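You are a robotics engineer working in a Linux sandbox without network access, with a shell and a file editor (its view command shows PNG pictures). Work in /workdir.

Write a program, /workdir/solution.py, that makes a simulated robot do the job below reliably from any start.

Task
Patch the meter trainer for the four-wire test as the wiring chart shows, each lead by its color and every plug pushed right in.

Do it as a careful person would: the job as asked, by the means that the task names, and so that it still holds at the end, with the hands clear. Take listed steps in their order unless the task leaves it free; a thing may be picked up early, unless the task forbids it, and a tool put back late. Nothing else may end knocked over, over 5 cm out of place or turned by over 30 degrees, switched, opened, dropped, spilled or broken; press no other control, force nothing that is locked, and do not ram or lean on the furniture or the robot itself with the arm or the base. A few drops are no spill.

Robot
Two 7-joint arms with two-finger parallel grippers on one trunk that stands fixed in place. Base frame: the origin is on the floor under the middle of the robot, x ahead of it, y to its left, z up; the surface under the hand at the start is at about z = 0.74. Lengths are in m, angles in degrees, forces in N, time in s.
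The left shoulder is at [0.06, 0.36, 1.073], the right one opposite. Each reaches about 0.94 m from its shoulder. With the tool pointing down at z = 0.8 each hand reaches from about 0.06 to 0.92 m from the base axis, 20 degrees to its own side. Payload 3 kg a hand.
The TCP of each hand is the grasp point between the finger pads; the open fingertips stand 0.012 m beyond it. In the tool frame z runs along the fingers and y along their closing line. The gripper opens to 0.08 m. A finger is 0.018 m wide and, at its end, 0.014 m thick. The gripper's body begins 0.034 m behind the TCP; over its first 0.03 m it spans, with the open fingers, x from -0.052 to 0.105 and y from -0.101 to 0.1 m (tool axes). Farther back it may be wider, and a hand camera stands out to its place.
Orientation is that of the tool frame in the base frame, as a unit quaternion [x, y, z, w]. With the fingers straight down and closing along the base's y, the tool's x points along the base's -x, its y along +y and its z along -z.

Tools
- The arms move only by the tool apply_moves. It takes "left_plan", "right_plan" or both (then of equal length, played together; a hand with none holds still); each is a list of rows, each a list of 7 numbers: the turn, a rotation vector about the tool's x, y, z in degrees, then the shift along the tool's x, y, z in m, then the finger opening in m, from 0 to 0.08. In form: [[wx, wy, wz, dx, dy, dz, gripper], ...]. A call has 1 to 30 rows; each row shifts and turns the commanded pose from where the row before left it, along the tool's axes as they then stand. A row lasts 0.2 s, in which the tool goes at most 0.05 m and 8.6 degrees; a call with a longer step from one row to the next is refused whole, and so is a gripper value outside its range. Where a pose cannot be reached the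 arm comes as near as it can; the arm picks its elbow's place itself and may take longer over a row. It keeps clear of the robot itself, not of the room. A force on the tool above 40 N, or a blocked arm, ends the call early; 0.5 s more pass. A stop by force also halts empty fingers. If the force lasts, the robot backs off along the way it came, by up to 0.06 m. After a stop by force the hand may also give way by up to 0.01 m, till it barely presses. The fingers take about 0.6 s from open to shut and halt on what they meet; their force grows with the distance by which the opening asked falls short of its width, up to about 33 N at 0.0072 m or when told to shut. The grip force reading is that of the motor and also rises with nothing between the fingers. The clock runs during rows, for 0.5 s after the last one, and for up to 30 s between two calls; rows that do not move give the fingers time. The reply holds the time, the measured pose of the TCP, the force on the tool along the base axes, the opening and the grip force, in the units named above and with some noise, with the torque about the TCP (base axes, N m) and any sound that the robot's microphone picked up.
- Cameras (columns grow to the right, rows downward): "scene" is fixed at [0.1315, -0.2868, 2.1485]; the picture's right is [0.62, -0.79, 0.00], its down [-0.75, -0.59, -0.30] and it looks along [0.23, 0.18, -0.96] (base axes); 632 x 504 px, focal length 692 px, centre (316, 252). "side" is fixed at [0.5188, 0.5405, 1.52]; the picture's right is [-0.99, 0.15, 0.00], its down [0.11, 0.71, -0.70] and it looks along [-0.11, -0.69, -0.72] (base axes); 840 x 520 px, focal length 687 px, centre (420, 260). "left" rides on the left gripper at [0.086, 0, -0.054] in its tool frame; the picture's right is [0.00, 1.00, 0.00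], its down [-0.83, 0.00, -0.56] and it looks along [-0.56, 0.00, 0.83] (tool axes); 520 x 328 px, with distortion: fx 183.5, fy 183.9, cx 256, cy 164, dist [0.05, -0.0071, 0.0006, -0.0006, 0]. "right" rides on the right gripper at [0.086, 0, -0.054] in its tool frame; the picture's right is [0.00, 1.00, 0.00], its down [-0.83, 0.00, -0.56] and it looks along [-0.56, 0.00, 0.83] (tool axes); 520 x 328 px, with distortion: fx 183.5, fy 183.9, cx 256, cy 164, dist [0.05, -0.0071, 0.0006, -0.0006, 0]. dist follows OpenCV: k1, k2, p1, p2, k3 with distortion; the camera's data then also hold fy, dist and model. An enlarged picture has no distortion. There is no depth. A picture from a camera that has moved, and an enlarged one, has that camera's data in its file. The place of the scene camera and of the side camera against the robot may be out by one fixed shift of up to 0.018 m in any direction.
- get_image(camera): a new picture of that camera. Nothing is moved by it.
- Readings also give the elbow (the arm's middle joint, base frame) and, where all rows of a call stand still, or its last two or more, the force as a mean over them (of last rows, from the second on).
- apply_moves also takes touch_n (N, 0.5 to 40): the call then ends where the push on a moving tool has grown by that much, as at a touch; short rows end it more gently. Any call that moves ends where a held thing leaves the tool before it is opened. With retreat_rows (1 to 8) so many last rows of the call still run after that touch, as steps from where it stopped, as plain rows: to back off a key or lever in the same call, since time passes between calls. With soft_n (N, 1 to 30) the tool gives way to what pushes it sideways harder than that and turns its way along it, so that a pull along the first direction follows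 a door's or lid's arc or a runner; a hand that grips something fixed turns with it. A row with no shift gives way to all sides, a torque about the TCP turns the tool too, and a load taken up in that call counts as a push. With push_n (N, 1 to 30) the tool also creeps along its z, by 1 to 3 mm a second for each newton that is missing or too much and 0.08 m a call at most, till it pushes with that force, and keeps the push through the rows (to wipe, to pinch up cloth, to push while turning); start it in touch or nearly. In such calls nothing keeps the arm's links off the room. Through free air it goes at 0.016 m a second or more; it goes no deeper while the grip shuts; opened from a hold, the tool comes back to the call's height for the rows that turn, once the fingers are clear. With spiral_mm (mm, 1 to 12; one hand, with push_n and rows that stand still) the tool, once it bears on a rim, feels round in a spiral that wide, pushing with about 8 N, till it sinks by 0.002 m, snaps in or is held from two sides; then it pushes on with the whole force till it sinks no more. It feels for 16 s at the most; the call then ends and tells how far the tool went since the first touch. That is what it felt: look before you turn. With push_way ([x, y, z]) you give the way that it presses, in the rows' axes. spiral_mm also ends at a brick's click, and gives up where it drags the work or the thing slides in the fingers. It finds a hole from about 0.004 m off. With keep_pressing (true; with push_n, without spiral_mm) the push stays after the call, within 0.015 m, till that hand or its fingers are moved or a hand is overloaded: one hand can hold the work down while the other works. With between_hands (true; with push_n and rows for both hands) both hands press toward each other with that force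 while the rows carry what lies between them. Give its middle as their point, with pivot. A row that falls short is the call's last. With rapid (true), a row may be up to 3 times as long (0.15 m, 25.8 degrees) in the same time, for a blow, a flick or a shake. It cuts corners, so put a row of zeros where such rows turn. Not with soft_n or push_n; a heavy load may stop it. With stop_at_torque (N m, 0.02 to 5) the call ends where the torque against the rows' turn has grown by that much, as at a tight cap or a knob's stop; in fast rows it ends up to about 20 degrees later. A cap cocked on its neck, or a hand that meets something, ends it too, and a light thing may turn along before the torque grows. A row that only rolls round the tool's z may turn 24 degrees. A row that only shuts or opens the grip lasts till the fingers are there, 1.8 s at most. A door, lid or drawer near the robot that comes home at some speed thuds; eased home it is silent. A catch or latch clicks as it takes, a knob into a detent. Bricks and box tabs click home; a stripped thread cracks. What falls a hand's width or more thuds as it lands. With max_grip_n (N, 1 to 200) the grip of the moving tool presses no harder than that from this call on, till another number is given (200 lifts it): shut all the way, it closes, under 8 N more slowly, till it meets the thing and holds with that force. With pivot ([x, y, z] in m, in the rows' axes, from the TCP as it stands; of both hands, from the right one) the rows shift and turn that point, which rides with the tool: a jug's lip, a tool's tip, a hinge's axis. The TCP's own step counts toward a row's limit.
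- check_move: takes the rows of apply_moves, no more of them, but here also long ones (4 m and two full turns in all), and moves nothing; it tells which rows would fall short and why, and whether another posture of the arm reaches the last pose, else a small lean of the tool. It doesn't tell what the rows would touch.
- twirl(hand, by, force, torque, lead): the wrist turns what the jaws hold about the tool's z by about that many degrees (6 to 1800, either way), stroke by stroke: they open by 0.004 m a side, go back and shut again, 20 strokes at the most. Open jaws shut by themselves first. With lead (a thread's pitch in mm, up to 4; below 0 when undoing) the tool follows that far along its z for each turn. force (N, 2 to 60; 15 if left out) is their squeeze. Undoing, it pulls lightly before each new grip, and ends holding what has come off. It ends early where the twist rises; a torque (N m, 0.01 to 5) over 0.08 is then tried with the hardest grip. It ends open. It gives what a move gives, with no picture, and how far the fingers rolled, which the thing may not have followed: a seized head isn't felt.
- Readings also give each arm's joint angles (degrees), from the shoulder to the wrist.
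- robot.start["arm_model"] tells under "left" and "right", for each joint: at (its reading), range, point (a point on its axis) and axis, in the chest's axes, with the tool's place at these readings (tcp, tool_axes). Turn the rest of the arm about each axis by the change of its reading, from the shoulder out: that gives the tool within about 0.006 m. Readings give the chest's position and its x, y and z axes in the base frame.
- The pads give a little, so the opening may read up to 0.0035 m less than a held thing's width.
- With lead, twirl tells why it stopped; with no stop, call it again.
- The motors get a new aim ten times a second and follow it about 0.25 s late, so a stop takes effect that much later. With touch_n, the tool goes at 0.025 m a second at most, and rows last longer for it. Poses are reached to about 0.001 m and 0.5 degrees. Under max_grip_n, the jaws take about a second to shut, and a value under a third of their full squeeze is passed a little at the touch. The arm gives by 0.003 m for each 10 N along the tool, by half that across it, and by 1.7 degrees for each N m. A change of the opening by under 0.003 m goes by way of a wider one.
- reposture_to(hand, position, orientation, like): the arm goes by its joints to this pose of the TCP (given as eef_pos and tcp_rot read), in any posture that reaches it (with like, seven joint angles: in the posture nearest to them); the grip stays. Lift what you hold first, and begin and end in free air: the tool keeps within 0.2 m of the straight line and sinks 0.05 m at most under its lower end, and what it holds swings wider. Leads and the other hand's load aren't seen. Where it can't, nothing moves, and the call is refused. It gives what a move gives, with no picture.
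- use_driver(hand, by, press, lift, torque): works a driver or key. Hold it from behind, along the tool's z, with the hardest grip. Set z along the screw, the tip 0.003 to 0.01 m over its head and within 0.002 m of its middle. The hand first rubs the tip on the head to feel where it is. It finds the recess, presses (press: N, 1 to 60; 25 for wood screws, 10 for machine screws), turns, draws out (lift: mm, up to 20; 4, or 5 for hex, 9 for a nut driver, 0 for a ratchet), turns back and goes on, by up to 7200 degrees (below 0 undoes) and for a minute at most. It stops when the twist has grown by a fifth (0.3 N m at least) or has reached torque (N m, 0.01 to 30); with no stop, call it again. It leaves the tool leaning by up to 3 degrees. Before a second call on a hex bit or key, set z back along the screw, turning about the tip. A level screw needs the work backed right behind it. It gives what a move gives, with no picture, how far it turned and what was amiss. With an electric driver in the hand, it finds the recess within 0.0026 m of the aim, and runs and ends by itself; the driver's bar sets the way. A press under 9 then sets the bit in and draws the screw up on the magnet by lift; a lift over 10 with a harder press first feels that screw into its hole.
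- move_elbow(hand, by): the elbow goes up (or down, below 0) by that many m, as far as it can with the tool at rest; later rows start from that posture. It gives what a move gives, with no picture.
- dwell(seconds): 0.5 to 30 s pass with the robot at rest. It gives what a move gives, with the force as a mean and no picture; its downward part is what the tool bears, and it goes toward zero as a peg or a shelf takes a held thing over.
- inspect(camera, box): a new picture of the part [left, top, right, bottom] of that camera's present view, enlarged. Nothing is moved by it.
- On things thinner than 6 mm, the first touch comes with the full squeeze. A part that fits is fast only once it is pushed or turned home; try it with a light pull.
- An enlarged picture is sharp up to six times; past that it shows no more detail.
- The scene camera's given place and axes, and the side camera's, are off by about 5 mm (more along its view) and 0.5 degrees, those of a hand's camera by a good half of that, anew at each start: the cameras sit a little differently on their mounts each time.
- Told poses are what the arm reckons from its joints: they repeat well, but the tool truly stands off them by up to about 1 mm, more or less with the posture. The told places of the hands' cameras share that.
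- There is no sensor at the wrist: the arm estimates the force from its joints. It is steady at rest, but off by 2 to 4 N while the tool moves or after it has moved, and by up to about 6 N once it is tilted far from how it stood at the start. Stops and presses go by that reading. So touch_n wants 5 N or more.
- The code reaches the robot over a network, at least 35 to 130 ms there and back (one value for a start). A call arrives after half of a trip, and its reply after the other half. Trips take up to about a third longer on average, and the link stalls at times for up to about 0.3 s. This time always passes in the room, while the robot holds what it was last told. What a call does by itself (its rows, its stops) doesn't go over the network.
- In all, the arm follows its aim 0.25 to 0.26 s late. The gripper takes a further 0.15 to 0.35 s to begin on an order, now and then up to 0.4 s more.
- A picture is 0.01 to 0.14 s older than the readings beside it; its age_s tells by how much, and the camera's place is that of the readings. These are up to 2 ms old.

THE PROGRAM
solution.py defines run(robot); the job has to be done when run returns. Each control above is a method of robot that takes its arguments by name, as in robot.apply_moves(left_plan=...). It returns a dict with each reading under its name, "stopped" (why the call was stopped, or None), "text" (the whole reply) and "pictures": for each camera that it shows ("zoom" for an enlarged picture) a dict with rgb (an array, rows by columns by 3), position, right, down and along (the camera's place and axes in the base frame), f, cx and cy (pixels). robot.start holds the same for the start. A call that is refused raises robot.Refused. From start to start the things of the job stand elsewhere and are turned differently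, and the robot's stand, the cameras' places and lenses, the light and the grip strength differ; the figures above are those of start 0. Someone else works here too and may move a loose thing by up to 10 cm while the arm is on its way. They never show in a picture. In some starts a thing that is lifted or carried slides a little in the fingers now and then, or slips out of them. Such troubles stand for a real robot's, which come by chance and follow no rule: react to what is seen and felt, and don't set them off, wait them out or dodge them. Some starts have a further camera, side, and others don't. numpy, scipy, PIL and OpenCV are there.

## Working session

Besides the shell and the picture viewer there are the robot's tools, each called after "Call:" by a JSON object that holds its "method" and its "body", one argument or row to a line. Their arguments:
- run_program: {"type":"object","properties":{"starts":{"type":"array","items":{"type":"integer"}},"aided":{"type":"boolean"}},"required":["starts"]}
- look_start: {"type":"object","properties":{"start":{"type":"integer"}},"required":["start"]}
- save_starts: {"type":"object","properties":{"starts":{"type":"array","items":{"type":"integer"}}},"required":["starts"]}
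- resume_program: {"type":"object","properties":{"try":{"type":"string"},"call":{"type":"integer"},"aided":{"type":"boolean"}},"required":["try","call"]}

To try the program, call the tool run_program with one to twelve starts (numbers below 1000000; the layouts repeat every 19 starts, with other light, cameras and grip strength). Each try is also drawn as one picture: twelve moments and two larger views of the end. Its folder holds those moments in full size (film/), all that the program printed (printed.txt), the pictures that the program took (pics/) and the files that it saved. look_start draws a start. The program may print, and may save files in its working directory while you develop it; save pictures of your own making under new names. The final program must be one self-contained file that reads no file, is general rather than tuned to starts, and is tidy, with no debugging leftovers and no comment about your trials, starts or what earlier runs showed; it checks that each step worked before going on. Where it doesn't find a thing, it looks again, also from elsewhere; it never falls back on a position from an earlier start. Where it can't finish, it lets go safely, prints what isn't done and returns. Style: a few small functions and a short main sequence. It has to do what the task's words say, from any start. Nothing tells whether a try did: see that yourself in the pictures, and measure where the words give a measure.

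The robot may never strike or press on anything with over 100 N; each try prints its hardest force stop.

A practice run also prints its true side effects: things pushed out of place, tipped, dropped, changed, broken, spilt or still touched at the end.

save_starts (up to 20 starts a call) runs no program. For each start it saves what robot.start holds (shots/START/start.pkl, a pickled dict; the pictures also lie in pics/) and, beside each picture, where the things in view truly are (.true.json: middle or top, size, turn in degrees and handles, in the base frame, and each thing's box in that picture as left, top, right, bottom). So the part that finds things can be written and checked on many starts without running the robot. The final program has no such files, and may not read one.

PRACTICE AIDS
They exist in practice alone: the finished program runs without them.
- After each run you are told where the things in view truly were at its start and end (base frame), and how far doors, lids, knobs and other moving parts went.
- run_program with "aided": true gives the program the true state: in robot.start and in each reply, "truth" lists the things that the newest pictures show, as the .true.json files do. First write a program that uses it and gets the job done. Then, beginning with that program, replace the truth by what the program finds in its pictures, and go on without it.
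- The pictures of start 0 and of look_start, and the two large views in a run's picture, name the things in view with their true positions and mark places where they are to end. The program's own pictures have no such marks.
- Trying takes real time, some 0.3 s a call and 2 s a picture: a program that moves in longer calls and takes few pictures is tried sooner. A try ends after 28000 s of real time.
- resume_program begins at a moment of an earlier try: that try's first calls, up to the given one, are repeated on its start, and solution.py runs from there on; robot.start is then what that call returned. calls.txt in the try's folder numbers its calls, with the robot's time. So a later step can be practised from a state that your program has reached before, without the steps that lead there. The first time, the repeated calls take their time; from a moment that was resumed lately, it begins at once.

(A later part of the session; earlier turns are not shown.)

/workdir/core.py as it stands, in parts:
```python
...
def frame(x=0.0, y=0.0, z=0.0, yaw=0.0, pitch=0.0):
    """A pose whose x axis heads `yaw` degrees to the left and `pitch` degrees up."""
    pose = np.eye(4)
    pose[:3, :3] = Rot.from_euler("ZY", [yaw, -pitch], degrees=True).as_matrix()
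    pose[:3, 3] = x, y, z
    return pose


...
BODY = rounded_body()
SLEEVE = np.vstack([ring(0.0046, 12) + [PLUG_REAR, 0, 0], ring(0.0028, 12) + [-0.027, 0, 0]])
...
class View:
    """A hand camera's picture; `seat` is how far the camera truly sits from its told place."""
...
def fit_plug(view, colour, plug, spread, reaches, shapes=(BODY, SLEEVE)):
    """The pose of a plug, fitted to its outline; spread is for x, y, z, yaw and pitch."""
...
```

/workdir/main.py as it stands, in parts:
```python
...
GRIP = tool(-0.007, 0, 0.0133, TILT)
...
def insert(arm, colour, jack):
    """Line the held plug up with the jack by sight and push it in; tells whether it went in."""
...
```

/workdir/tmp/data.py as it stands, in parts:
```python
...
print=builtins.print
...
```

View /workdir/tmp/a.png

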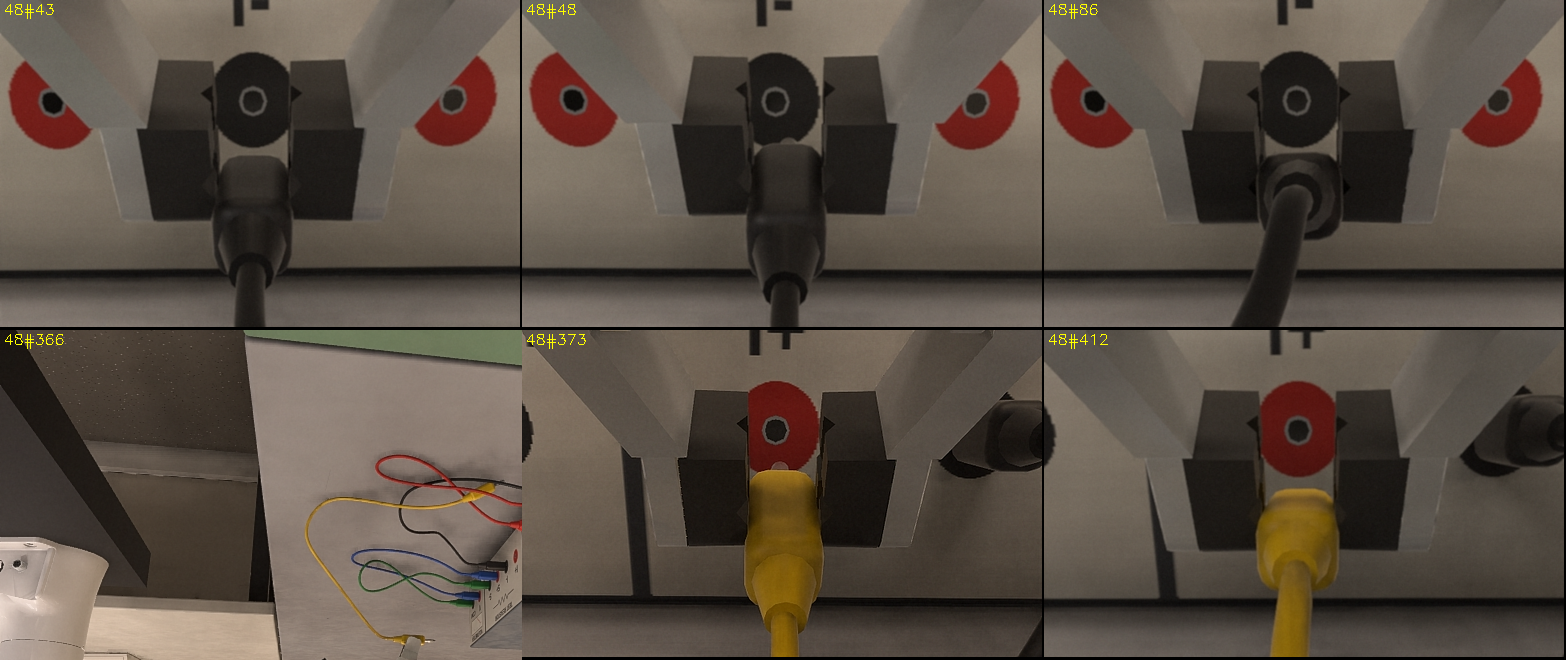

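```bash
cd /workdir && ls runs | tail -40; ls shots | head -30; python3 - <<'E'
import json,glob
f=sorted(glob.glob('shots/0/pics/*scene*.true.json'))[0]
t=json.load(open(f))
print(type(t), t.keys() if isinstance(t,dict) else '')
T=t['things'] if isinstance(t,dict) else t
for x in T:
    if 'plug' not in x['name']: print({k:v for k,v in x.items()})
print([x for x in T if 'plug' in x['name']][0])
E
cat tmp/data.py; grep -h "^held" runs/01[789]_*/dbg.txt runs/020_*/dbg.txt | awk '{print $7, $(NF-8), $(NF-7)}' | sort -k2 | awk '{print $2}' | uniq -c
```

```text
007_start9
008_start0
009_start0
010_start0
011_start0
012_start1
012_start16
012_start9
013_start1
013_start16
013_start9
014_start13
014_start3
015_start1
015_start11
015_start14
015_start16
015_start8
015_start9
016_start20
016_start21
016_start24
016_start28
016_start30
016_start35
017_start20
017_start21
017_start30
017_start35
018_start38
018_start41
018_start42
018_start44
018_start45
018_start46
018_start48
018_start50
019_start38
020_start38
020_start48
0
1
10
11
12
13
14
15
16
17
18
2
3
4
5
6
7
8
9
<class 'dict'> dict_keys(['time_s', 'things'])
{'name': 'black patch lead', 'centre': [0.296, -0.057, 0.742], 'corners': [[0.218, -0.05, 0.742], [0.228, -0.096, 0.742], [0.399, -0.065, 0.746], [0.387, -0.006, 0.746]], 'top_z': 0.746, 'box': [241, 281, 305, 369]}
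{'name': 'red patch lead', 'centre': [0.319, -0.266, 0.744], 'corners': [[0.243, -0.254, 0.746], [0.252, -0.304, 0.742], [0.425, -0.28, 0.746], [0.408, -0.224, 0.746]], 'top_z': 0.748, 'box': [328, 337, 396, 426]}
{'name': 'yellow patch lead', 'centre': [0.32, 0.078, 0.742], 'corners': [[0.242, 0.087, 0.742], [0.251, 0.04, 0.742], [0.423, 0.067, 0.746], [0.411, 0.126, 0.746]], 'top_z': 0.746, 'box': [198, 234, 263, 318]}
{'name': 'blue patch lead', 'centre': [0.422, -0.488, 0.742], 'corners': [[0.344, -0.5, 0.742], [0.365, -0.543, 0.742], [0.524, -0.47, 0.746], [0.497, -0.416, 0.746]], 'top_z': 0.746, 'box': [471, 362, 502, 406]}
{'name': 'green patch lead', 'centre': [0.369, -0.176, 0.744], 'corners': [[0.292, -0.178, 0.742], [0.309, -0.226, 0.743], [0.471, -0.171, 0.746], [0.455, -0.116, 0.746]], 'top_z': 0.747, 'box': [313, 288, 367, 379]}
{'name': 'wiring chart', 'centre': [0.85, -0.182, 0.921], 'size': [0.42, 0.193, 0.361], 'yaw': -103.0, 'tilt': 0, 'foot_top_z': [0.74, 1.101], 'box': [380, 0, 632, 260]}
{'name': 'black banana plug', 'centre': [0.411, -0.001, 0.746], 'size': [0.012, 0.012, 0.054], 'yaw': -78.0, 'tilt': 90, 'foot_top_z': [0.74, 0.752], 'box': [277, 259, 290, 282]}
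import sys,pickle,os,re,glob; sys.path.insert(0,'/workdir')
import solution
from solution import *
import builtins
print=builtins.print
solution.print=lambda *a:None
class _S:
    def true_plug(self,*a): return None
solution.SPY=_S()
LAY=pickle.load(open('/workdir/tmp/lay.pkl','rb')); LAY[6]=(0.565,0.222,None)
def mount_of(pic):
    # tool in the camera's frame, from the task's figures
    return None
class Run:
    def __init__(s,name):
        s.name=name; d=f'/workdir/runs/{name}'; s.L=pickle.load(open(d+'/log.pkl','rb')); s.D={e[0]:e for e in s.L}
        s.start=int(name.split('start')[1]); x,y,_=LAY[s.start%19]; s.panel=frame(x,y,0.7795)
        s.lines=open(d+'/dbg.txt').read().split('\n')
        s.seat={}; s.mount={}
        for n,k,p,t in s.L[:4]:
            if 'box' in k:
                h=k['camera']; tcp=s.tcp(n); R=tool(pitch=0) if 0 else tool(*tcp,20)
                j=__import__('json').load(open(f'{d}/pics/000_{h}.json'))
                s.mount[h]=inv(View(p).told)@R
                s.seat[h]=seat_camera(p,s.mount[h],0.08)[0]
    def tcp(s,n):
        best=None
        for l in s.lines:
            m=re.match(r'\s+#(\d+) t\d+ \w+ \w (\[[^]]*\])',l)
            if m and int(m.group(1))<n: best=eval(m.group(2))
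        return best
    def view(s,n):
        _,k,p,t=s.D[n]; return View(p,s.seat[k['camera']])
    def plugs(s,n,colour):
        t=s.D[n][3]; t=t['things'] if isinstance(t,dict) else t
        return [o for o in t or [] if o['name']==colour+' banana plug']
    def events(s,word):
        """(picture number, line tokens, colour, jack name) of each log line that begins with word"""
        out=[]; n=0; col=name=None
        for l in s.lines:
            m=re.match(r'\s+#(\d+)',l)
            if m: n=int(m.group(1))
            t=l.split()
            if t and t[0]=='-----': col,name=t[2],t[3]+' '+t[4]
            if t and t[0]==word: out.append((min(k for k in s.D if k>n),t,col,name))
        return out
def parse_pose(t):
    return frame(float(t[0][1:]),float(t[1]),float(t[2]),float(t[3][1:].rstrip(')')))
def hover_cases(runs):
    C=[]
    for name in runs:
        r=Run(name); n=0; rough=None
        for l in r.lines:
            m=re.match(r'\s+#(\d+)',l)
            if m: n=int(m.group(1))
            t=l.split()
            if t and t[0]=='-----': col=t[2]; rough=parse_pose(t[5:9])
            if t and t[0]=='plug':
                k=min(k for k in r.D if k>n); T=r.plugs(k,col)
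                true=min(T,key=lambda o:np.linalg.norm(o['centre'][:2]-rough[:2,3])) if T else None
                C.append((r.start,k,col,r.view(k).pic,r.seat[r.D[k][1]['camera']],rough,true))
    return C
def held_cases(runs):
    C=[]
    for name in runs:
        r=Run(name)
        for k,t,col,nm in r.events('held'):
            v=r.view(k); tcp=v.told@r.mount[r.D[k][1]['camera']]; T=r.plugs(k,col)
            true=min(T,key=lambda o:np.linalg.norm(o['centre']-tcp[:3,3])) if T else None
            C.append((r.start,k,col,v.pic,r.seat[r.D[k][1]['camera']],tcp,true,jack_of(r.panel,nm)))
    return C
if __name__=='__main__':
    runs=[os.path.basename(p) for a in sys.argv[1:] for p in sorted(glob.glob(f'/workdir/runs/{a}_start*'))]
    pickle.dump(hover_cases(runs),open('/workdir/tmp/hover.pkl','wb')); pickle.dump(held_cases(runs),open('/workdir/tmp/held.pkl','wb'))
     26 -1.0,
      1 -157.0,
      1 -159.0,
      1 -173.0,
      1 -176.0,
      1 -178.0,
      1 -179.0,
     16 -180.0,
      1 -3.0,
      1 -71.0,
      1 -8.0,
      1 -94.0,
      1 -95.0,
     61 0.0,
     24 1.0,
      1 115.0,
      1 118.0,
      1 139.0,
      1 168.0,
      6 179.0,
      1 18.0,
      1 2.0,
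      1 3.0,
      1 32.0,
      1 38.0,
      2 55.0,
      1 65.0,
      1 91.0,
```

```bash
cd /workdir && for r in runs/01[789]_* runs/020_*; do echo $r; grep -h "^held" $r/dbg.txt | python3 -c "
import sys,re
for l in sys.stdin:
    m=re.search(r'\) ([\d.]+) prior.*\], ([-\d.]+), (\d+)\)',l)
    print('%s/%s'%(m.group(1),m.group(3)) if m else '?',end=' ')
print()"; done; python3 - <<'E'
import json,glob
for f in glob.glob('/workdir/shots/0/pics/*.true.json'):
    t=json.load(open(f))
    print(f,[ (x['name'],x['centre'],x.get('size')) for x in t['things'] if 'plug' not in x['name'] and 'lead' not in x['name']])
E
ls start0/pics
```

```text
runs/017_start20
0.81/90 0.71/90 0.75/90 0.85/91 0.75/89 0.77/89 0.42/87 0.5/91 0.52/91 0.48/91 
runs/017_start21
0.46/94 0.79/89 0.67/92 0.69/90 0.75/91 0.73/90 0.58/90 0.4/90 0.4/91 0.5/88 
runs/017_start30
0.52/90 0.62/90 0.67/90 0.81/90 0.54/93 0.56/93 0.4/90 0.75/91 0.52/89 0.75/89 
runs/017_start35
0.81/91 0.5/91 0.56/90 0.67/90 0.56/90 0.67/90 0.52/91 0.52/91 0.4/90 0.44/89 
runs/018_start38
0.71/90 0.6/90 0.75/90 0.69/90 0.04/78 0.17/78 0.04/69 0.42/86 0.54/90 0.6/90 0.69/90 0.4/90 
runs/018_start41
0.67/90 0.85/90 0.77/90 0.83/90 0.77/90 0.83/92 0.58/90 0.71/90 0.6/90 0.5/90 
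runs/018_start42
0.62/90 0.83/89 0.62/90 0.81/90 0.79/91 0.71/90 0.75/89 0.08/75 0.75/89 0.58/91 0.54/91 
runs/018_start44
0.48/91 0.58/98 0.67/91 0.54/90 0.48/92 0.4/96 0.75/90 0.56/90 0.29/90 0.52/90 
runs/018_start45
0.62/92 0.5/91 0.6/90 0.73/90 0.77/91 0.75/91 0.77/91 0.58/96 0.71/90 0.56/90 
runs/018_start46
0.48/90 0.75/92 0.79/94 0.85/93 0.79/90 0.81/91 0.79/90 0.48/91 0.62/90 0.6/90 
runs/018_start48
0.58/91 0.44/91 0.65/94 0.5/89 0.75/91 0.48/92 0.46/89 0.62/91 0.38/91 0.4/93 
runs/018_start50
0.38/91 0.58/91 0.52/91 0.69/90 0.71/90 0.79/90 0.83/94 0.35/81 0.62/92 0.67/90 
runs/019_start38
0.62/91 0.35/84 0.71/92 0.46/90 0.71/90 0.71/91 0.62/90 0.46/91 0.4/90 0.75/90 
runs/020_start38
0.69/90 0.75/90 0.71/90 0.81/90 0.73/90 0.81/90 0.4/91 0.44/90 0.6/91 0.48/89 
runs/020_start48
0.38/99 0.33/106 0.29/83 0.42/90 0.54/93 0.54/90 0.62/92 0.75/90 0.29/88 0.67/90 0.35/101 0.42/108 0.27/92 0.71/89 
/workdir/shots/0/pics/000_side.true.json [('wiring chart', [0.85, -0.182, 0.921], [0.42, 0.193, 0.361])]
/workdir/shots/0/pics/000_scene.true.json [('wiring chart', [0.85, -0.182, 0.921], [0.42, 0.193, 0.361])]
/workdir/shots/0/pics/000_right.true.json [('wiring chart', [0.85, -0.182, 0.921], [0.42, 0.193, 0.361])]
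/workdir/shots/0/pics/000_left.true.json [('wiring chart', [0.85, -0.182, 0.921], [0.42, 0.193, 0.361])]
000_left.json
000_left.png
000_right.json
000_right.png
000_scene.json
000_scene.png
000_side.json
000_side.png
```

View /workdir/start0/pics/000_side.png

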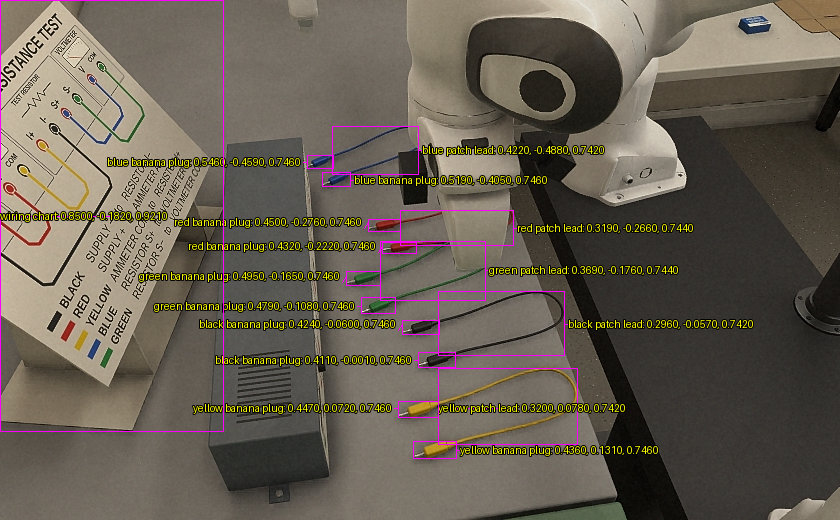

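```bash
cd /workdir && time python3 tmp/data.py 015 016 017 018 019 020 && cat > tmp/o9.py <<'E'
import sys; sys.path.insert(0,'/workdir/tmp')
from data import *
C=pickle.load(open('/workdir/tmp/held.pkl','rb'))
def f1(view,col,tcp,shapes,pitches=(-15,-7,0,7,15)):
    prior=tcp@inv(GRIP)
    fits=[fit_plug(view,col,prior@frame(-0.003,0,0.002)@frame(pitch=p)@frame(0.003,0,-0.002),[0.001,0.0005,0.001,1,4],(10,5,3),shapes) for p in pitches]
    return max(fits,key=lambda f:f[1]),fits
def job(c):
    st,k,col,pic,seat,tcp,true,jack=c
    v=View(pic,seat); out=[]
    for shapes in ([BODY],[BODY,SLEEVE]):
        (h,s),fits=f1(v,col,tcp,shapes)
        out.append((np.degrees(np.arcsin(h[2,0])),s,1000*(h[:3,3]-true['centre'])))
    return st,k,col,true['tilt']-90,out
if __name__=='__main__':
    from multiprocessing import Pool
    C=[c for c in C if c[6] is not None]
    R=Pool(os.cpu_count()).map(job,C)
    for st,k,col,t,out in R:
        if abs(t)>3 or any(abs(o[0]-t)>3 for o in out):
            print(st,k,col,t,' | '.join('%.1f %.2f %s'%(o[0],o[1],np.round(o[2],1)) for o in out))
    for i in range(2):
        e=np.array([r[4][i][0]-r[3] for r in R]); print(len(e),np.percentile(e,[1,5,50,95,99]))
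E
nproc; time python3 tmp/o9.py
```

```text
2
20 22 red 1 -2.1 0.75 [ 2.4  0.3 -0.8] | -4.7 0.35 [ 0.4  0.4 -1.4]
20 44 red 1 0.0 0.71 [ 1.1 -0.1 -0. ] | -10.7 0.30 [-0.5 -0.1 -1.8]
20 66 blue 1 0.5 0.79 [ 2.  -0.8 -0.3] | -2.6 0.45 [ 2.2 -0.8 -1.2]
20 124 green 18 16.8 0.19 [-12.2  -0.3  -8.4] | -17.3 0.17 [-12.9  -0.5 -10.3]
20 143 green -2 -1.4 0.83 [ 2.8 -0.  -0.5] | -8.9 0.51 [ 2.8 -0.1 -2.2]
20 208 green 0 -16.4 0.40 [-4.6  0.  -3. ] | 4.1 0.33 [-2.7  0.2 -0.8]
20 247 yellow -1 -1.2 0.58 [ 0.8 -0.  -0.3] | -14.0 0.36 [ 0.3 -0.  -2.9]
20 269 black 4 11.4 0.35 [-16.7  -0.3  -3.3] | -16.1 0.31 [-17.3  -0.8  -4.5]
20 289 black -2 16.9 0.21 [-19.8   1.8  -4.8] | -15.2 0.14 [-20.3   2.6  -5.4]
21 187 blue 4 2.8 0.81 [1.5 0.1 0.5] | 2.9 0.47 [1.6 0.3 0.5]
21 243 blue 0 -1.3 0.73 [2.5 1.  1.1] | -6.2 0.38 [ 2.4  0.9 -0.2]
21 301 blue -1 -2.1 0.46 [-0.7  0.9  0.8] | -14.8 0.27 [-3.2  0.5 -1. ]
21 355 green 1 -0.9 0.52 [0.9 0.1 0.8] | -17.0 0.28 [-0.7  0.5 -1.3]
24 44 green 0 -5.0 0.71 [ 3.2 -1.4 -1.2] | -5.1 0.43 [ 3.8 -1.4 -1.3]
24 66 black 1 -5.7 0.65 [ 4.1 -1.  -1.2] | 0.7 0.42 [ 2.  -0.8  1. ]
24 203 blue 1 0.1 0.85 [ 1.9 -1.   0.9] | -4.8 0.41 [ 2.  -1.  -0.3]
28 21 blue 0 -0.4 0.83 [ 2.6 -0.6 -0.5] | -7.3 0.46 [ 2.5 -0.6 -2.2]
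28 99 green -4 -7.5 0.85 [ 5.  -0.8 -0.7] | -7.5 0.48 [ 4.8 -0.7 -0.7]
28 240 red 3 -16.6 0.44 [-3.5 -0.3 -4.6] | -2.5 0.23 [-4.3  0.2 -2.4]
28 278 red -6 -14.0 0.42 [-0.8 -1.1 -0.7] | -4.0 0.29 [-0.6 -1.1  1. ]
28 301 green 2 -7.9 0.79 [ 4.5 -0.1 -3.3] | 0.9 0.33 [ 0.3  0.  -0.1]
30 26 red 1 -0.6 0.54 [-0.3 -0.4  0.6] | -19.0 0.38 [-2.1 -0.4 -1.4]
30 107 red 4 -17.1 0.56 [ 1.2 -0.2 -4. ] | 4.4 0.47 [ 3.  -0.4 -0.7]
30 131 blue 4 3.2 0.77 [ 2.6 -0.3 -0.7] | 3.9 0.41 [ 2.4 -0.2 -0.7]
30 219 blue -14 -18.9 0.25 [ 0.4 -0.8 -3.6] | -20.1 0.18 [ 0.4 -0.9 -3.3]
30 224 blue -14 15.6 0.23 [ 1.1  0.5 -2.8] | -16.8 0.14 [-0.5  1.  -5. ]
30 229 blue -14 -0.7 0.27 [ 0.9  1.  -4.4] | 0.9 0.14 [ 0.9  1.1 -4.6]
30 252 blue -1 -15.5 0.52 [ 1.4 -0.2 -3.4] | -2.4 0.26 [ 1.  -0.4 -1.7]
30 403 black 0 -7.6 0.60 [ 3.3 -0.6 -3. ] | -7.5 0.42 [ 3.2 -0.6 -3. ]
35 21 blue 0 -0.8 0.85 [ 3.  -0.6 -0.3] | -6.1 0.47 [ 3.9 -0.7 -1.8]
35 63 green 0 -0.5 0.75 [ 2.9 -0.3 -0.4] | -14.1 0.35 [ 1.2 -0.2 -2.7]
20 28 red 0 -3.0 0.81 [ 2.   0.2 -1.5] | -0.7 0.46 [ 1.5  0.2 -0.7]
20 50 red 0 -7.3 0.71 [ 1.3  0.1 -2.1] | -6.2 0.39 [ 1.1  0.1 -1.8]
20 72 blue 0 -3.3 0.75 [ 1.9 -0.7 -0.8] | -3.3 0.42 [ 1.9 -0.7 -0.8]
20 94 blue 1 -2.0 0.85 [ 2.7 -0.5 -0.8] | -6.7 0.41 [ 1.7 -0.5 -1.9]
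20 144 green -1 -2.6 0.77 [ 2.2  0.5 -0.8] | -7.0 0.42 [ 2.   0.5 -1.8]
20 203 green -3 -8.5 0.62 [ 1.1 -0.2 -1.2] | -16.6 0.38 [-0.5 -0.2 -3. ]
20 225 yellow 1 -0.8 0.48 [-0.6 -0.5 -0.4] | -11.5 0.33 [-0.4 -0.2 -2.4]
20 248 yellow 1 -5.3 0.48 [ 0.7  0.5 -1.2] | -14.2 0.25 [-1.8  0.5 -1.7]
20 270 black 1 4.1 0.54 [ 2.9  0.9 -1. ] | 0.1 0.41 [ 3.9  0.6 -0.4]
21 28 black 4 -6.1 0.58 [ 3.6 -0.1 -1.6] | -6.1 0.36 [ 3.2 -0.1 -1.5]
21 50 red -1 -1.9 0.79 [2.  0.3 0.8] | -4.8 0.44 [2.1 0.2 0.2]
21 119 blue 1 -0.4 0.75 [1.7 0.8 1.5] | -6.7 0.33 [1.4 0.7 0.1]
21 141 green 0 -5.9 0.83 [ 4.8  0.2 -1.5] | -0.1 0.45 [3.7 0.2 0.2]
21 163 green 0 -6.1 0.60 [ 2.3  0.1 -0.8] | -6.1 0.36 [ 2.7  0.1 -0.8]
30 28 red 0 -1.7 0.52 [-1.1  0.   0.6] | -17.5 0.30 [-3.5 -0.7 -1.1]
30 99 blue 0 -0.5 0.79 [ 2.9 -0.9 -0.5] | -6.6 0.42 [ 2.9 -0.9 -2. ]
30 121 green 3 -7.3 0.58 [ 3.8 -0.4 -3.5] | 2.0 0.39 [ 2.4 -0.3 -0.6]
30 165 black 0 -7.5 0.54 [ 2.7 -0.7 -2.5] | -18.3 0.35 [-2.2 -0.9 -1.7]
30 210 black -1 -1.6 0.52 [ 0.6 -0.3  0.8] | -6.6 0.40 [ 3.1 -0.2 -1.1]
35 50 green 1 -1.1 0.50 [ 1.2 -1.4  0.2] | 5.4 0.26 [ 0.5 -1.4 -0.8]
35 94 red 0 -5.4 0.56 [ 1.6 -0.7 -0.6] | -1.0 0.35 [ 2.1 -0.8  0.2]
35 237 black 0 -12.7 0.42 [-0.5 -0.3 -2. ] | 6.2 0.30 [ 0.2 -0.6  0.1]
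35 369 black -1 5.5 0.50 [ 1.5  0.2 -0.9] | 4.3 0.31 [ 2.   0.3 -0.7]
38 263 green -12 -16.3 0.08 [ 1.1  0.5 -3.5] | -7.9 0.12 [ 1.3  0.5 -3.3]
38 284 green -12 16.5 0.33 [-0.1  0.3 -0.1] | 14.7 0.17 [0.2 0.7 0.1]
38 338 green -21 -19.8 0.19 [-1.9 -0.6 -3.8] | -15.8 0.15 [-2.8 -0.9 -4. ]
38 364 green -4 -1.6 0.48 [-0.5 -0.6 -2.2] | -2.2 0.32 [-1.7 -0.8 -2. ]
38 457 black 0 -7.7 0.50 [ 0.7  0.6 -1.1] | -8.3 0.40 [ 2.5  0.7 -1.4]
38 523 black 0 -7.5 0.73 [ 3.1  0.7 -1.3] | -7.5 0.51 [ 3.5  0.7 -1.4]
41 170 blue 0 -0.5 0.79 [ 2.3 -0.2  0. ] | -14.6 0.39 [ 0.6 -0.2 -1.9]
41 214 green 0 -0.2 0.67 [ 2.5 -0.9 -0.2] | -5.0 0.34 [ 2.4 -0.9 -1.5]
41 236 black 0 -5.2 0.79 [ 5.5 -0.2 -1.4] | -0.0 0.44 [ 4.4 -0.3  0.2]
41 259 yellow 0 -1.2 0.60 [ 1.1 -0.9  0.8] | -14.9 0.30 [-0.4 -0.8 -1.8]
42 52 red -1 -5.5 0.83 [ 3.3 -0.1 -1. ] | -5.5 0.51 [ 3.5 -0.1 -1.1]
42 243 blue -15 -20.4 0.23 [-0.8 -0.3 -2.3] | -14.6 0.18 [-1.2 -0.5 -3.4]
42 264 blue -1 -14.3 0.58 [-0.3 -0.3 -0.9] | -0.7 0.46 [ 0.9 -0.3  1. ]
42 291 yellow 1 0.1 0.60 [1.  0.3 0.5] | -6.5 0.30 [ 0.1  0.2 -0.7]
44 50 red 8 6.9 0.79 [ 1.6 -0.9 -0.6] | 6.7 0.46 [ 0.3 -1.  -0.4]
44 164 green 2 -7.0 0.60 [ 3.7  0.2 -2.6] | 2.6 0.30 [ 0.5  0.3 -0.1]
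44 187 black 6 6.1 0.50 [-0.4 -1.   0.2] | 6.6 0.42 [ 1.6 -1.4 -0.1]
44 231 blue 0 -1.4 0.75 [ 0.  -0.2  0.2] | -7.4 0.31 [-0.4 -0.2 -1. ]
44 344 yellow 0 -16.8 0.27 [-6.3 -1.2 -0.1] | 3.1 0.16 [-5.5 -1.3  0.6]
45 55 black 1 -6.4 0.83 [ 4.8  0.9 -2.4] | -6.4 0.38 [ 3.7  0.9 -2.3]
45 197 green 6 5.4 0.67 [ 1.9  0.8 -0.3] | 7.0 0.44 [ 2.3  0.9 -0.5]
46 29 black 0 -8.1 0.60 [ 4.5  0.4 -2.6] | 0.1 0.42 [ 4.1  0.3 -0.4]
46 73 red 4 3.4 0.79 [ 2.7 -0.5 -0.5] | 4.1 0.47 [ 2.5 -0.6 -0.6]
46 184 black 1 -7.4 0.56 [ 4.3 -0.4 -3. ] | -7.4 0.41 [ 2.6 -0.3 -2.8]
48 74 red 4 -7.0 0.65 [ 4.1  0.4 -2. ] | 4.4 0.45 [3.3 0.5 0.6]
48 140 blue 2 -7.0 0.62 [ 1.6 -0.  -1.3] | -15.5 0.26 [-1.9  0.2 -1.7]
48 162 green -1 -16.6 0.50 [-1.4  0.6 -0.6] | -16.7 0.32 [-1.6  0.6 -0.5]
48 235 yellow 1 -0.3 0.60 [ 2.3 -0.1  1.1] | -15.6 0.32 [ 1.  -0.4 -1.7]
48 258 yellow 1 -17.3 0.42 [-1.2 -0.1 -0.9] | -15.6 0.27 [-1.1 -0.1 -1.2]
48 354 green 3 -18.4 0.42 [-4.4  0.6 -0.5] | 1.9 0.34 [-4.4  0.5  1.3]
50 28 black 1 -4.9 0.46 [-1.5 -1.6 -1.8] | -14.5 0.26 [-0.6 -1.6 -3.2]
50 50 red 1 -7.6 0.75 [ 4.7  0.6 -1.7] | -0.1 0.35 [2.6 0.5 0.7]
50 94 blue 0 -0.5 0.71 [1.6 0.3 0.7] | -6.2 0.39 [ 1.1  0.3 -0.4]
50 160 green 4 4.2 0.77 [ 2.6 -0.6  1. ] | 5.9 0.47 [ 3.5 -0.5  0.7]
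50 182 black -9 -5.6 0.33 [-0.4  0.8 -2.2] | -18.5 0.29 [-0.   0.7 -3.8]
38 50 red 1 -0.0 0.65 [0.5 0.6 0.5] | -6.4 0.38 [ 0.1  0.7 -0.9]
38 101 red -6 -14.4 0.60 [ 0.5 -0.7 -2.2] | -14.3 0.41 [ 0.9 -0.7 -2.2]
38 152 blue 2 0.6 0.79 [2.  0.9 0.9] | -15.7 0.36 [ 0.8  0.9 -2.3]
38 176 blue 0 -3.6 0.48 [-2.7 -1.8  1.1] | -5.5 0.34 [-4.4 -1.8  1.6]
38 215 green 0 -0.1 0.71 [2.2 0.5 1.4] | -6.5 0.39 [2.2 0.5 0.1]
38 426 black 0 -8.2 0.60 [ 3.7 -1.3 -2.8] | -8.2 0.33 [ 2.3 -1.3 -2.6]
38 134 blue 0 -0.8 0.79 [0.4 1.1 0.3] | -7.0 0.38 [-0.4  0.9 -0.9]
38 289 black 0 2.3 0.44 [ 1.3 -0.7 -1.4] | 7.9 0.28 [-0.2 -1.  -2. ]
48 43 black 9 12.1 0.56 [ 2.4 -0.7 -0. ] | 9.5 0.44 [ 1.9 -0.6  0.5]
48 48 black 16 17.1 0.62 [ 3.8 -0.3 -0.4] | 15.3 0.47 [ 3.8 -0.4 -0.2]
48 86 black -7 10.8 0.40 [ 0.7 -0.9 -1.5] | -21.0 0.30 [ 0.1 -0.9 -5.5]
48 108 black 0 -16.2 0.48 [-2.2 -0.5 -1. ] | -7.7 0.27 [-0.3 -0.5 -1.3]
48 167 red 0 -2.4 0.56 [-0.9 -0.9  0.3] | -6.8 0.25 [ 0.1 -0.7 -1.6]
48 225 blue 0 -1.1 0.77 [ 1.  -0.3  0.3] | -6.4 0.35 [ 1.  -0.4 -1.1]
48 305 green -2 -13.1 0.50 [ 1.4 -0.8 -2.5] | -13.0 0.31 [ 1.9 -0.8 -2.6]
48 368 yellow 11 9.7 0.58 [ 0.7 -0.4  0.6] | 11.6 0.45 [ 0.6 -0.4  0.3]
48 373 yellow 18 17.1 0.77 [ 4.1 -0.6  0.2] | 18.6 0.54 [ 3.5 -0.6 -0. ]
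48 412 yellow 2 0.5 0.56 [ 0.1  0.  -0.1] | -5.5 0.35 [ 0.5  0.1 -1.5]
48 433 yellow -1 -2.2 0.69 [1.9 0.2 0.4] | -6.5 0.35 [ 2.   0.1 -0.8]
210 [-19.50760067 -11.98628045  -0.96782629   2.83941914  18.84276124]
210 [-19.79966317 -15.59213351  -0.80064842   2.53382285   7.7535435 ]
real	0m25.927s
user	0m24.084s
sys	0m1.352s

real	0m55.149s
user	1m46.400s
sys	0m0.873s
```

```bash
cd /workdir && python3 dig.py $(ls runs | grep -E '^0(1[5-9]|20)') | grep -E ' d-?[0-9]' | grep -oE "held.*" | grep -vE '^held[^ ]* [^ ]* [^ ]* snap d1[2-9]\.[0-9] seat-?0\.[0-9]/[0-9.]* OK' | cut -c1-170; grep -h snap runs/020_start48/dbg.txt | head -3 | cut -c1-400; grep -h snap runs/0*/dbg.txt | sed 's/.*}//' | sed 's/[0-9]\+/N/g' | sort | uniq -c
```

```text
held[0.1 -0.7 p0.9]0.4 snap d10.3 seat0.0/0.76 OK
held[1.1 0.5 p-1.1]0.46 snap d10.6 seat2.7/0.69 w10.9 T22 d9.8 d9.6 seat2.7/0.69 w10.9 T22 d11.0 STOP#45 d11.0 seat0.2/0.7 OK
held[2.5 0.8 p1.3]0.62 snap d11.2 ~ REP seat2.8/0.71 w10.9 T22 d10.1 STOP#81 d10.3 seat1.7/0.72 OK
held[2.6 1.4 p1.7]0.69 snap d11.5 seat6.5/0.68 w10.9 T22 d6.6 d6.8 seat6.2/0.69 w11.2 T22 d6.4 d6.6 seat8.0/0.69 w11.2 T22 d5.3 STOP#133 d5.4
held[2.1 -0.4 p-5.1]0.58 T22 d-2.4 STOP#190 d7.1 seat8.5/0.74 w11.2 snap d9.2 seat1.8/0.71 OK
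held[1.6 0.4 p-1.1]0.73 snap d11.8 seat12.1/0.09
held[1.0 0.8 p-2.0]0.42 snap d10.0 seat2.2/0.71 w10.9 T22 d9.7 d9.4 seat11.7/0.2
held[1.8 1.1 p-0.7]0.54 snap d11.1 seat13.3/0.11
held[2.3 0.6 p0.4]0.77 snap d16.0 ~ REP seat-0.1/0.7 OK
held[0.2 1.7 p-0.7]0.4 T22 d-3.1 snap d10.5 seat-0.2/0.7 OK
held[1.2 0.7 p-0.8]0.54 snap d8.2 seat-0.8/0.05
held[2.6 0.4 p-0.4]0.65 snap d10.1 ~ REP seat5.4/0.69 w11.0 T22 d7.9 STOP#66 d8.4 seat4.9/0.69 w11.2 T22 d8.2 d8.2 seat11.0/0.11
held[1.6 0.7 p-2.1]0.58 T22 d-1.5 snap d12.3 seat0.2/0.7 OK
held[1.3 0.5 p2.3]0.56 snap d7.7 seat5.2/0.68 w11.2 T22 d8.3 d8.6 seat5.1/0.73 w11.0 T22 d7.2 d7.6 seat5.3/0.74 w11.0 T22 d7.0 STOP#164 d7.1
held[-0.2 -0.8 p0.4]0.19 T22 d-5.4 STOP#222 d1.6 held[-0.4 -0.7 p-0.7]0.21 T22 d-5.4 STOP#227 d1.6 held[-0.3 0.1 p-1.0]0.27 T22 d-5.1 STOP#232 d1.5
held[0.2 0.7 p-0.8]0.4 snap d7.3 seat5.2/0.74 w11.2 T22 d6.8 STOP#265 d6.8 seat5.1/0.75 w11.2 T22 d8.0 d8.2 seat4.8/0.72 w11.2 T22 d8.9 d9.1
held[1.1 0.4 p1.5]0.54 snap d9.3 seat4.3/0.77 w11.0 T22 d8.5 d9.0 seat4.3/0.73 w11.2 T22 d8.9 d9.4 seat4.6/0.74 w11.2 T22 d8.8 d8.9
held[1.3 0.6 p-0.7]0.46 snap d9.8 seat5.3/0.7 w11.2 T22 d7.5 d8.0 seat5.8/0.67 w11.2 T22 d7.4 d7.8 seat3.9/0.58 w11.2 T22 d9.2 STOP#436 d9.4
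held[2.2 0.4 p-0.9]0.83 snap d12.7 seat2.6/0.72 w11.0 T22 d10.2 STOP#34 d10.0 seat2.6/0.7 w11.0 T22 d11.0 d11.1 seat1.8/0.66 OK
held[1.8 0.5 p-4.6]0.44 snap d12.6 seat2.5/0.74 w11.0 T22 d10.6 STOP#76 d10.7 seat12.2/0.12
held[1.7 -0.5 p-1.0]0.6 snap d12.0 seat8.1/0.14
held[1.0 1.2 p-0.1]0.67 snap d11.1 seat2.0/0.8 w11.0 T22 d10.7 d10.7 seat2.0/0.78 w11.0 T22 d11.1 STOP#183 d10.7 seat2.0/0.77 w11.0 T22 d10.5 d10.4
held[2.3 -0.2 p-2.0]0.79 snap d15.0 ~ REP seat-0.1/0.62 OK
held[1.4 0.9 p-1.3]0.52 snap d11.4 seat0.9/0.64 OK
held[2.7 -0.5 p-0.8]0.67 snap d15.4 ~ REP seat0.4/0.73 OK
held[2.2 0.0 p-1.0]0.67 snap d15.4 ~ REP seat0.2/0.64 OK
held[0.3 -0.6 p0.2]0.4 snap d11.6 seat-0.0/0.64 OK
held[1.8 -1.0 p-1.0]0.71 snap d14.8 ~ REP seat-0.0/0.61 OK
held[0.0 0.9 p-0.3]0.17 T22 d8.0 d7.3 seat6.9/0.66 w10.8 snap d12.9 seat0.4/0.75 OK
held[1.3 0.8 p-1.0]0.54 snap d11.5 ~ REP seat0.0/0.72 OK
held[0.2 1.1 p-0.2]0.29 snap d9.5 seat-0.2/0.73 OK
held[0.3 0.8 p-2.7]0.52 snap d11.1 ~ REP seat0.8/0.73 OK
held[1.3 1.3 p-0.4]0.62 snap d14.1 ~ REP seat0.2/0.67 OK
held[0.1 0.6 p1.5]0.4 snap d10.6 seat-0.1/0.75 OK
held[0.2 0.1 p-5.2]0.35 T22 d9.3 snap d13.4 seat-0.6/0.66 OK
held[0.9 0.0 p-3.1]0.35 snap d11.3 seat1.5/0.65 w11.0 T22 d12.4 STOP#115 d12.1 seat0.2/0.64 OK
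held[0.5 0.8 p-5.9]0.71 T22 d1.2 snap d14.6 seat0.7/0.75 OK
held[1.2 0.3 p-2.0]0.46 snap d11.4 seat0.7/0.73 OK
held[0.9 1.5 p5.4]0.38 T22 d1.3 d3.2 held[0.6 -1.2 p1.5]0.33 T22 d6.8 d7.8 seat12.7/0.17
held[0.6 -0.3 p0.6]0.29 T22 d13.1 snap d15.4 seat0.3/0.62 OK
held[0.7 0.1 p1.3]0.35 T22 d-0.2 d1.4 held[0.6 -0.9 p1.6]0.42 T22 d3.0 d5.8 seat7.2/0.17
   #89 t154 apply r [0.6977, -0.1702, 0.7923] F[-3.4, -1.8, 1.3] w0.0116 J[46, 46, -25, 112, 39, 3, -6] {'push_n': 25, 'spiral_mm': 4} the right tool went since the first touch: [0.0032, 0.0011, -0.0007] | heard: snap | stopped in row 2 (right hand): it sank and bears again, or is held from two sides; the commanded pose is now the measured one
   #110 t185 apply r [0.6958, 0.0785, 0.7933] F[5.6, 1.2, -2.9] w0.0112 J[73, 69, -46, 83, 44, 27, 20] {'touch_n': 22} heard: snap | stopped in row 7 (right hand): the force on the tool changed by as much as was asked; the commanded pose now lies on the row's line, as far along as the tool got
   #148 t235 apply r [0.6955, 0.0365, 0.7943] F[0.3, 2.2, 0.6] w0.0112 J[73, 66, -46, 90, 51, 23, 11] {'touch_n': 22} heard: snap | stopped in row 7 (right hand): the force on the tool changed by as much as was asked; the commanded pose now lies on the row's line, as far along as the tool got
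      2  head pan, tilt: [N.N, N.N] | heard: snap
      3  head pan, tilt: [N.N, N.N] | heard: snap | stopped in row N (left hand): the force on the tool changed by as much as was asked; the commanded pose now lies on the row's line, as far along as the tool got
      8  head pan, tilt: [N.N, N.N] | heard: snap | stopped in row N (right hand): the force on the tool changed by as much as was asked; the commanded pose now lies on the row's line, as far along as the tool got
      3  head pan, tilt: [N.N, N.N] | heard: snap | stops so far: N, the hardest at N N | stopped in row N (right hand): the force on the tool changed by as much as was asked; the commanded pose now lies on the row's line, as far along as the tool got
     81  heard: snap
     26  heard: snap | stopped in row N (left hand): the force on the tool changed by as much as was asked; the commanded pose now lies on the row's line, as far along as the tool got
     65  heard: snap | stopped in row N (right hand): the force on the tool changed by as much as was asked; the commanded pose now lies on the row's line, as far along as the tool got
      3  heard: snap | stops so far: N, the hardest at N N | stopped in row N (right hand): the force on the tool changed by as much as was asked; the commanded pose now lies on the row's line, as far along as the tool got
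      1  the left tool went since the first touch: [N.N, -N.N, -N.N] | head pan, tilt: [N.N, N.N] | heard: snap | stopped in row N (left hand): it sank and bears again, or is held from two sides; the commanded pose is now the measured one
      4  the right tool went since the first touch: [N.N, N.N, -N.N] | heard: snap | stopped in row N (right hand): it sank and bears again, or is held from two sides; the commanded pose is now the measured one
```

```bash
cd /workdir && python3 dig.py $(ls runs | grep -E '^0(1[7-9]|20)') | grep -vE 'held[^ ]* [^ ]* [^ ]* snap d1[2-9]\.[0-9] seat-?0\.[0-9]/[0-9.]* OK' | grep -vE '^panel|CHECK|^END' | cut -c1-190; python3 dig.py $(ls runs | grep -E '^0(1[56])') | grep -E '^==|seat[2-8]\.[0-9]/0.[5-8].*T22' | cut -c1-60
```

```text
== 017_start20
#103 gre S- (0) y-0.1 fit0.7 Lnp.float64(-.01) T8
#117 gre S- (1) y-30.1 cable0.93/0.011 DRAW w2.0
#153 gre COM (0) y-0.1 fit0.73 Lnp.float64(-.01)
== 017_start21
#37 red A (0) y19.7 fit0.78 Lnp.float64(-.0) w10.9 held[2.3 -0.2 p-2.0]0.79 snap d15.0 ~ REP seat-0.1/0.62 OK
== 017_start30
#15 red A (0) y29.8 fit0.78 Lnp.float64(.01) w11.0 held[1.4 0.9 p-1.3]0.52 snap d11.4 seat0.9/0.64 OK
#60 blu S+ (0) y29.8 fit0.79 Lnp.float64(-.0) w11.0 held[2.7 -0.5 p-0.8]0.67 snap d15.4 ~ REP seat0.4/0.73 OK
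== 017_start35
#81 red A (0) y19.9 fit0.68 Lnp.float64(.01) w11.0 held[2.2 0.0 p-1.0]0.67 snap d15.4 ~ REP seat0.2/0.64 OK
#150 bla I- (0) y89.9 fit0.69 Lnp.float64(.01) T8
#164 bla I- (0) y69.9 fit0.75 Lnp.float64(-.01) T8
#223 bla I- (0) y89.9 fit0.51 Lnp.float64(-.01) w11.0 held[0.3 -0.6 p0.2]0.4 snap d11.6 seat-0.0/0.64 OK
#246 bla - (0) y69.9
#252 bla - (1) y69.9 cable1.0/0.015 DRAW w1.8
#267 bla - (0) y-20.1 fit0.78 Lnp.float64(-.0) w15.0
#282 bla - (1) y-20.1 cable1.0/0.017 DRAW w2.0
#327 bla - (0) y-0.1 fit0.67 Lnp.float64(-.0) w15.2
#343 bla - (1) y-0.1 cable1.0/0.006 DRAW
== 018_start38
#15 red A (0) y10.0 fit0.8 L0,,0 w11.0 held[1.8 -1.0 p-1.0]0.71 snap d14.8 ~ REP seat-0.0/0.61 OK
#106 gre S- (0) y-10.0 fit0.66 L10,,9 T8
#120 gre S- (1) y-10.0 cable0.78/0.022 DRAW
#133 gre COM (0) y-80.0 fit0.66 L-10,,15 T8
#147 gre COM (1) y-80.0 cable0.94/0.027 DRAW w1.8
#161 gre COM (0) y10.0 fit0.76 L0,,0
#172 gre COM (1) y10.0 cable0.99/0.006 DRAW w1.8
#216 gre COM (0) y-0.0 fit0.7 L0,,0 w11.0 REP
#236 gre S- (0) y50.0 fit0.74 L-10,,13 T8
#250 gre S- (2) y50.0 fit0.69 L-45,,8 w11.2 held[0.1 0.0 p-0.0]0.04 REP
#271 gre COM (0) y10.0 fit0.76 L0,,0 w11.2 held[0.0 0.9 p-0.3]0.17 T22 d8.0 d7.3 seat6.9/0.66 w10.8 snap d12.9 seat0.4/0.75 OK
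#305 gre S- (0) y-10.0 fit0.77 L0,,0 w11.0 REP
#325 gre S- (0) y-30.0 fit0.59 L0,,4 w11.2 held[0.0 -0.3 p0.2]0.04 REP
#374 bla I- (0) y10.0 fit0.79 L0,,0 w11.0 REP
#424 bla I- (0) y10.0 fit0.78 L0,,0 w11.0 REP
== 018_start41
#61 red + (0) y-29.4 fit0.8 L-10,,12 T8
#75 red + (1) y-29.4 cable0.87/0.003 DRAW w2.2
#111 blu S+ (0) y10.6 fit0.8 L0,,0
#122 blu S+ (1) y10.6 cable1.0/0.002 DRAW
== 018_start42
#151 blu S+ (0) y-89.9 fit0.74 L-10,,18 T8
#165 blu S+ (1) y-89.9 cable0.93/0.006 DRAW w3.0
#180 blu V (0) y0.1 fit0.77 L-10,,16 T8
#194 blu V (1) y0.1 cable0.84/0.012 DRAW T10 w2.6
#230 blu S+ (0) y0.1 fit0.72 L5,,4 w11.5 held[-0.0 0.2 p-0.2]0.08 REP
#301 yel COM (0) y50.1 fit0.79 L0,,1 w11.1 held[1.3 0.8 p-1.0]0.54 snap d11.5 ~ REP seat0.0/0.72 OK
== 018_start44
#103 gre COM (0) y-30.2 fit0.79 L0,,0 w11.2 REP
#123 gre COM (0) y-0.2 fit0.65 L0,,0 w15.8 REP
#196 blu S+ (0) y-60.2 fit0.69
#203 blu S+ (1) y-60.2 cable0.77/0.069 DRAW w2.8
#240 blu S+ (0) y-20.2 fit0.73 L40,,16 T10 w18.9
#274 blu S+ (1) y-20.2 cable1.0/0.04 DRAW w2.2 thud
#331 yel I+ (0) y69.8 fit0.76 L10,,10 w11.2 held[0.2 1.1 p-0.2]0.29 snap d9.5 seat-0.2/0.73 OK
#353 blu S+ (0) y79.8 fit0.78
#360 blu S+ (1) y79.8 cable0.8/0.06 DRAW T10
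#373 blu S+ (2) y79.8 fit0.78
#380 blu S+ (3) y79.8 cable0.86/0.021 DRAW T10 w2.8
#395 blu S+ (0) y59.8 fit0.78 L10,,5 w11.5 held[0.3 0.8 p-2.7]0.52 snap d11.1 ~ REP seat0.8/0.73 OK
== 018_start45
== 018_start46
#193 yel COM (0) y-30.1 fit0.78 L0,,0 w11.0 held[1.3 1.3 p-0.4]0.62 snap d14.1 ~ REP seat0.2/0.67 OK
== 018_start48
#171 gre COM (0) y-0.1 fit0.73 L10,,3 w11.2 LOST thud REP
#188 gre COM (0) y-50.1 fit0.55 L-45,,13
#203 gre COM (0) y-30.1 fit0.62 L-40,,18 T8
#267 gre COM (1) y-40.1 cable0.79/0.008 DRAW T10
#280 gre COM (0) y129.9 fit0.32
#287 gre COM (0) y-30.1 fit0.4
#326 gre COM (1) y-100.1 cable0.52/0.01 DRAW T10 w2.8 STOP#341
#341 gre COM (0) y-30.1 fit0.73 L-10,,3 w11.4 held[0.1 0.6 p1.5]0.4 snap d10.6 seat-0.1/0.75 OK
== 018_start50
#169 bla I- (0) y-79.9 fit0.61 L0,,7 w11.5 held[0.2 0.1 p-5.2]0.35 T22 d9.3 snap d13.4 seat-0.6/0.66 OK
== 019_start38
#59 red A (0) y-10.0 fit0.77 L5,,6 T8
#74 red A (1) y-10.0 cable0.9/0.018 DRAW w2.4
#88 red A (0) y10.0 fit0.78 L-10,,11 w11.0 held[0.9 0.0 p-3.1]0.35 snap d11.3 seat1.5/0.65 w11.0 T22 d12.4 STOP#115 d12.1 seat0.2/0.64 OK
#122 blu S+ (0) y20.0 fit0.79 L10,,4 w11.0 held[0.5 0.8 p-5.9]0.71 T22 d1.2 snap d14.6 seat0.7/0.75 OK
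#162 blu V (0) y-120.0 fit0.77 L-10,,10 w11.0 held[1.2 0.3 p-2.0]0.46 snap d11.4 seat0.7/0.73 OK
#224 gre COM (0) y-100.0 ~ REP ~ ~ REP ~
#237 gre COM (1) y-100.0 cable1.0/0.003 DRAW ~ REP ~ ~ REP ~
#254 gre COM (2) y-100.0 ~ REP ~ ~ REP ~
#267 gre COM (3) y-100.0 cable1.0/0.001 DRAW ~ REP ~ ~ REP ~
#435 gre COM (4) y-100.0 ~ REP ~ ~ REP ~
#447 gre COM (5) y-100.0 cable1.0/0.008 DRAW ~ REP ~ w2.2
== 020_start38
#180 gre COM (0) y-20.0 ~ REP ~ fit0.78 L0/0
#197 gre COM (1) y-20.0 cable1.0/0.003 DRAW ~ REP ~ w1.8
== 020_start48
#15 bla I- (0) y29.8 fit0.8 L0/0 w11.4 held[0.9 1.5 p5.4]0.38 T22 d1.3 d3.2 held[0.6 -1.2 p1.5]0.33 T22 d6.8 d7.8 seat12.7/0.17
#58 bla I- (0) y49.8 fit0.68 L-10/7 w11.6 held[0.6 -0.3 p0.6]0.29 T22 d13.1 snap d15.4 seat0.3/0.62 OK
#234 gre S- (0) y-40.2 fit0.79 L10/5 T8
#248 gre S- (0) y-70.2 fit0.77 L-10/16 w13.2
#263 gre S- (1) y-30.2 cable1.0/0.039 DRAW w2.8
#335 yel I+ (0) y-30.2 ~ REP ~ fit0.79 L0/0 w11.2 held[0.7 0.1 p1.3]0.35 T22 d-0.2 d1.4 held[0.6 -0.9 p1.6]0.42 T22 d3.0 d5.8 seat7.2/0.17
== 015_start1
== 015_start11
== 015_start14
== 015_start16
== 015_start8
== 015_start9
== 016_start20
== 016_start21
#8 bla - (0) y10.1 fit0.67 L0.,-0. w10.9 held[1.1 0.5 p-1.1]
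#51 red A (0) y20.1 fit0.79 L0.,-0. w10.9 held[2.5 0.8 p1.3]
#87 red + (0) y-29.9 fit0.78 L0.,-0. w11.2 held[2.6 1.4 p1.7
#288 blu V (0) y30.1 fit0.78 L0.,.01 w10.9 held[1.0 0.8 p-2.
== 016_start24
== 016_start28
== 016_start30
#36 blu S+ (0) y30.5 fit0.78 L0.,-0. w11.2 held[2.6 0.4 p-0.
#117 blu V (0) y-39.5 fit0.79 L0.,-0. w11.2 held[1.3 0.5 p2.
#239 blu V (0) y10.5 fit0.79 L0.,-0. w11.2 held[0.2 0.7 p-0.
#289 gre S- (0) y0.5 fit0.76 L0.,-0. w11.2 held[1.1 0.4 p1.5
#390 bla I- (0) y40.5 fit0.6 L0.,-.01 w11.2 held[1.3 0.6 p-0
== 016_start35
#8 blu V (0) y9.9 fit0.8 L0.,-0. w11.0 held[2.2 0.4 p-0.9]0.
#50 gre S- (0) y-10.1 fit0.77 L0.,-0. w11.0 held[1.8 0.5 p-4
#146 yel COM (0) y29.9 fit0.78 L0.,-0. w11.0 held[1.0 1.2 p-
```

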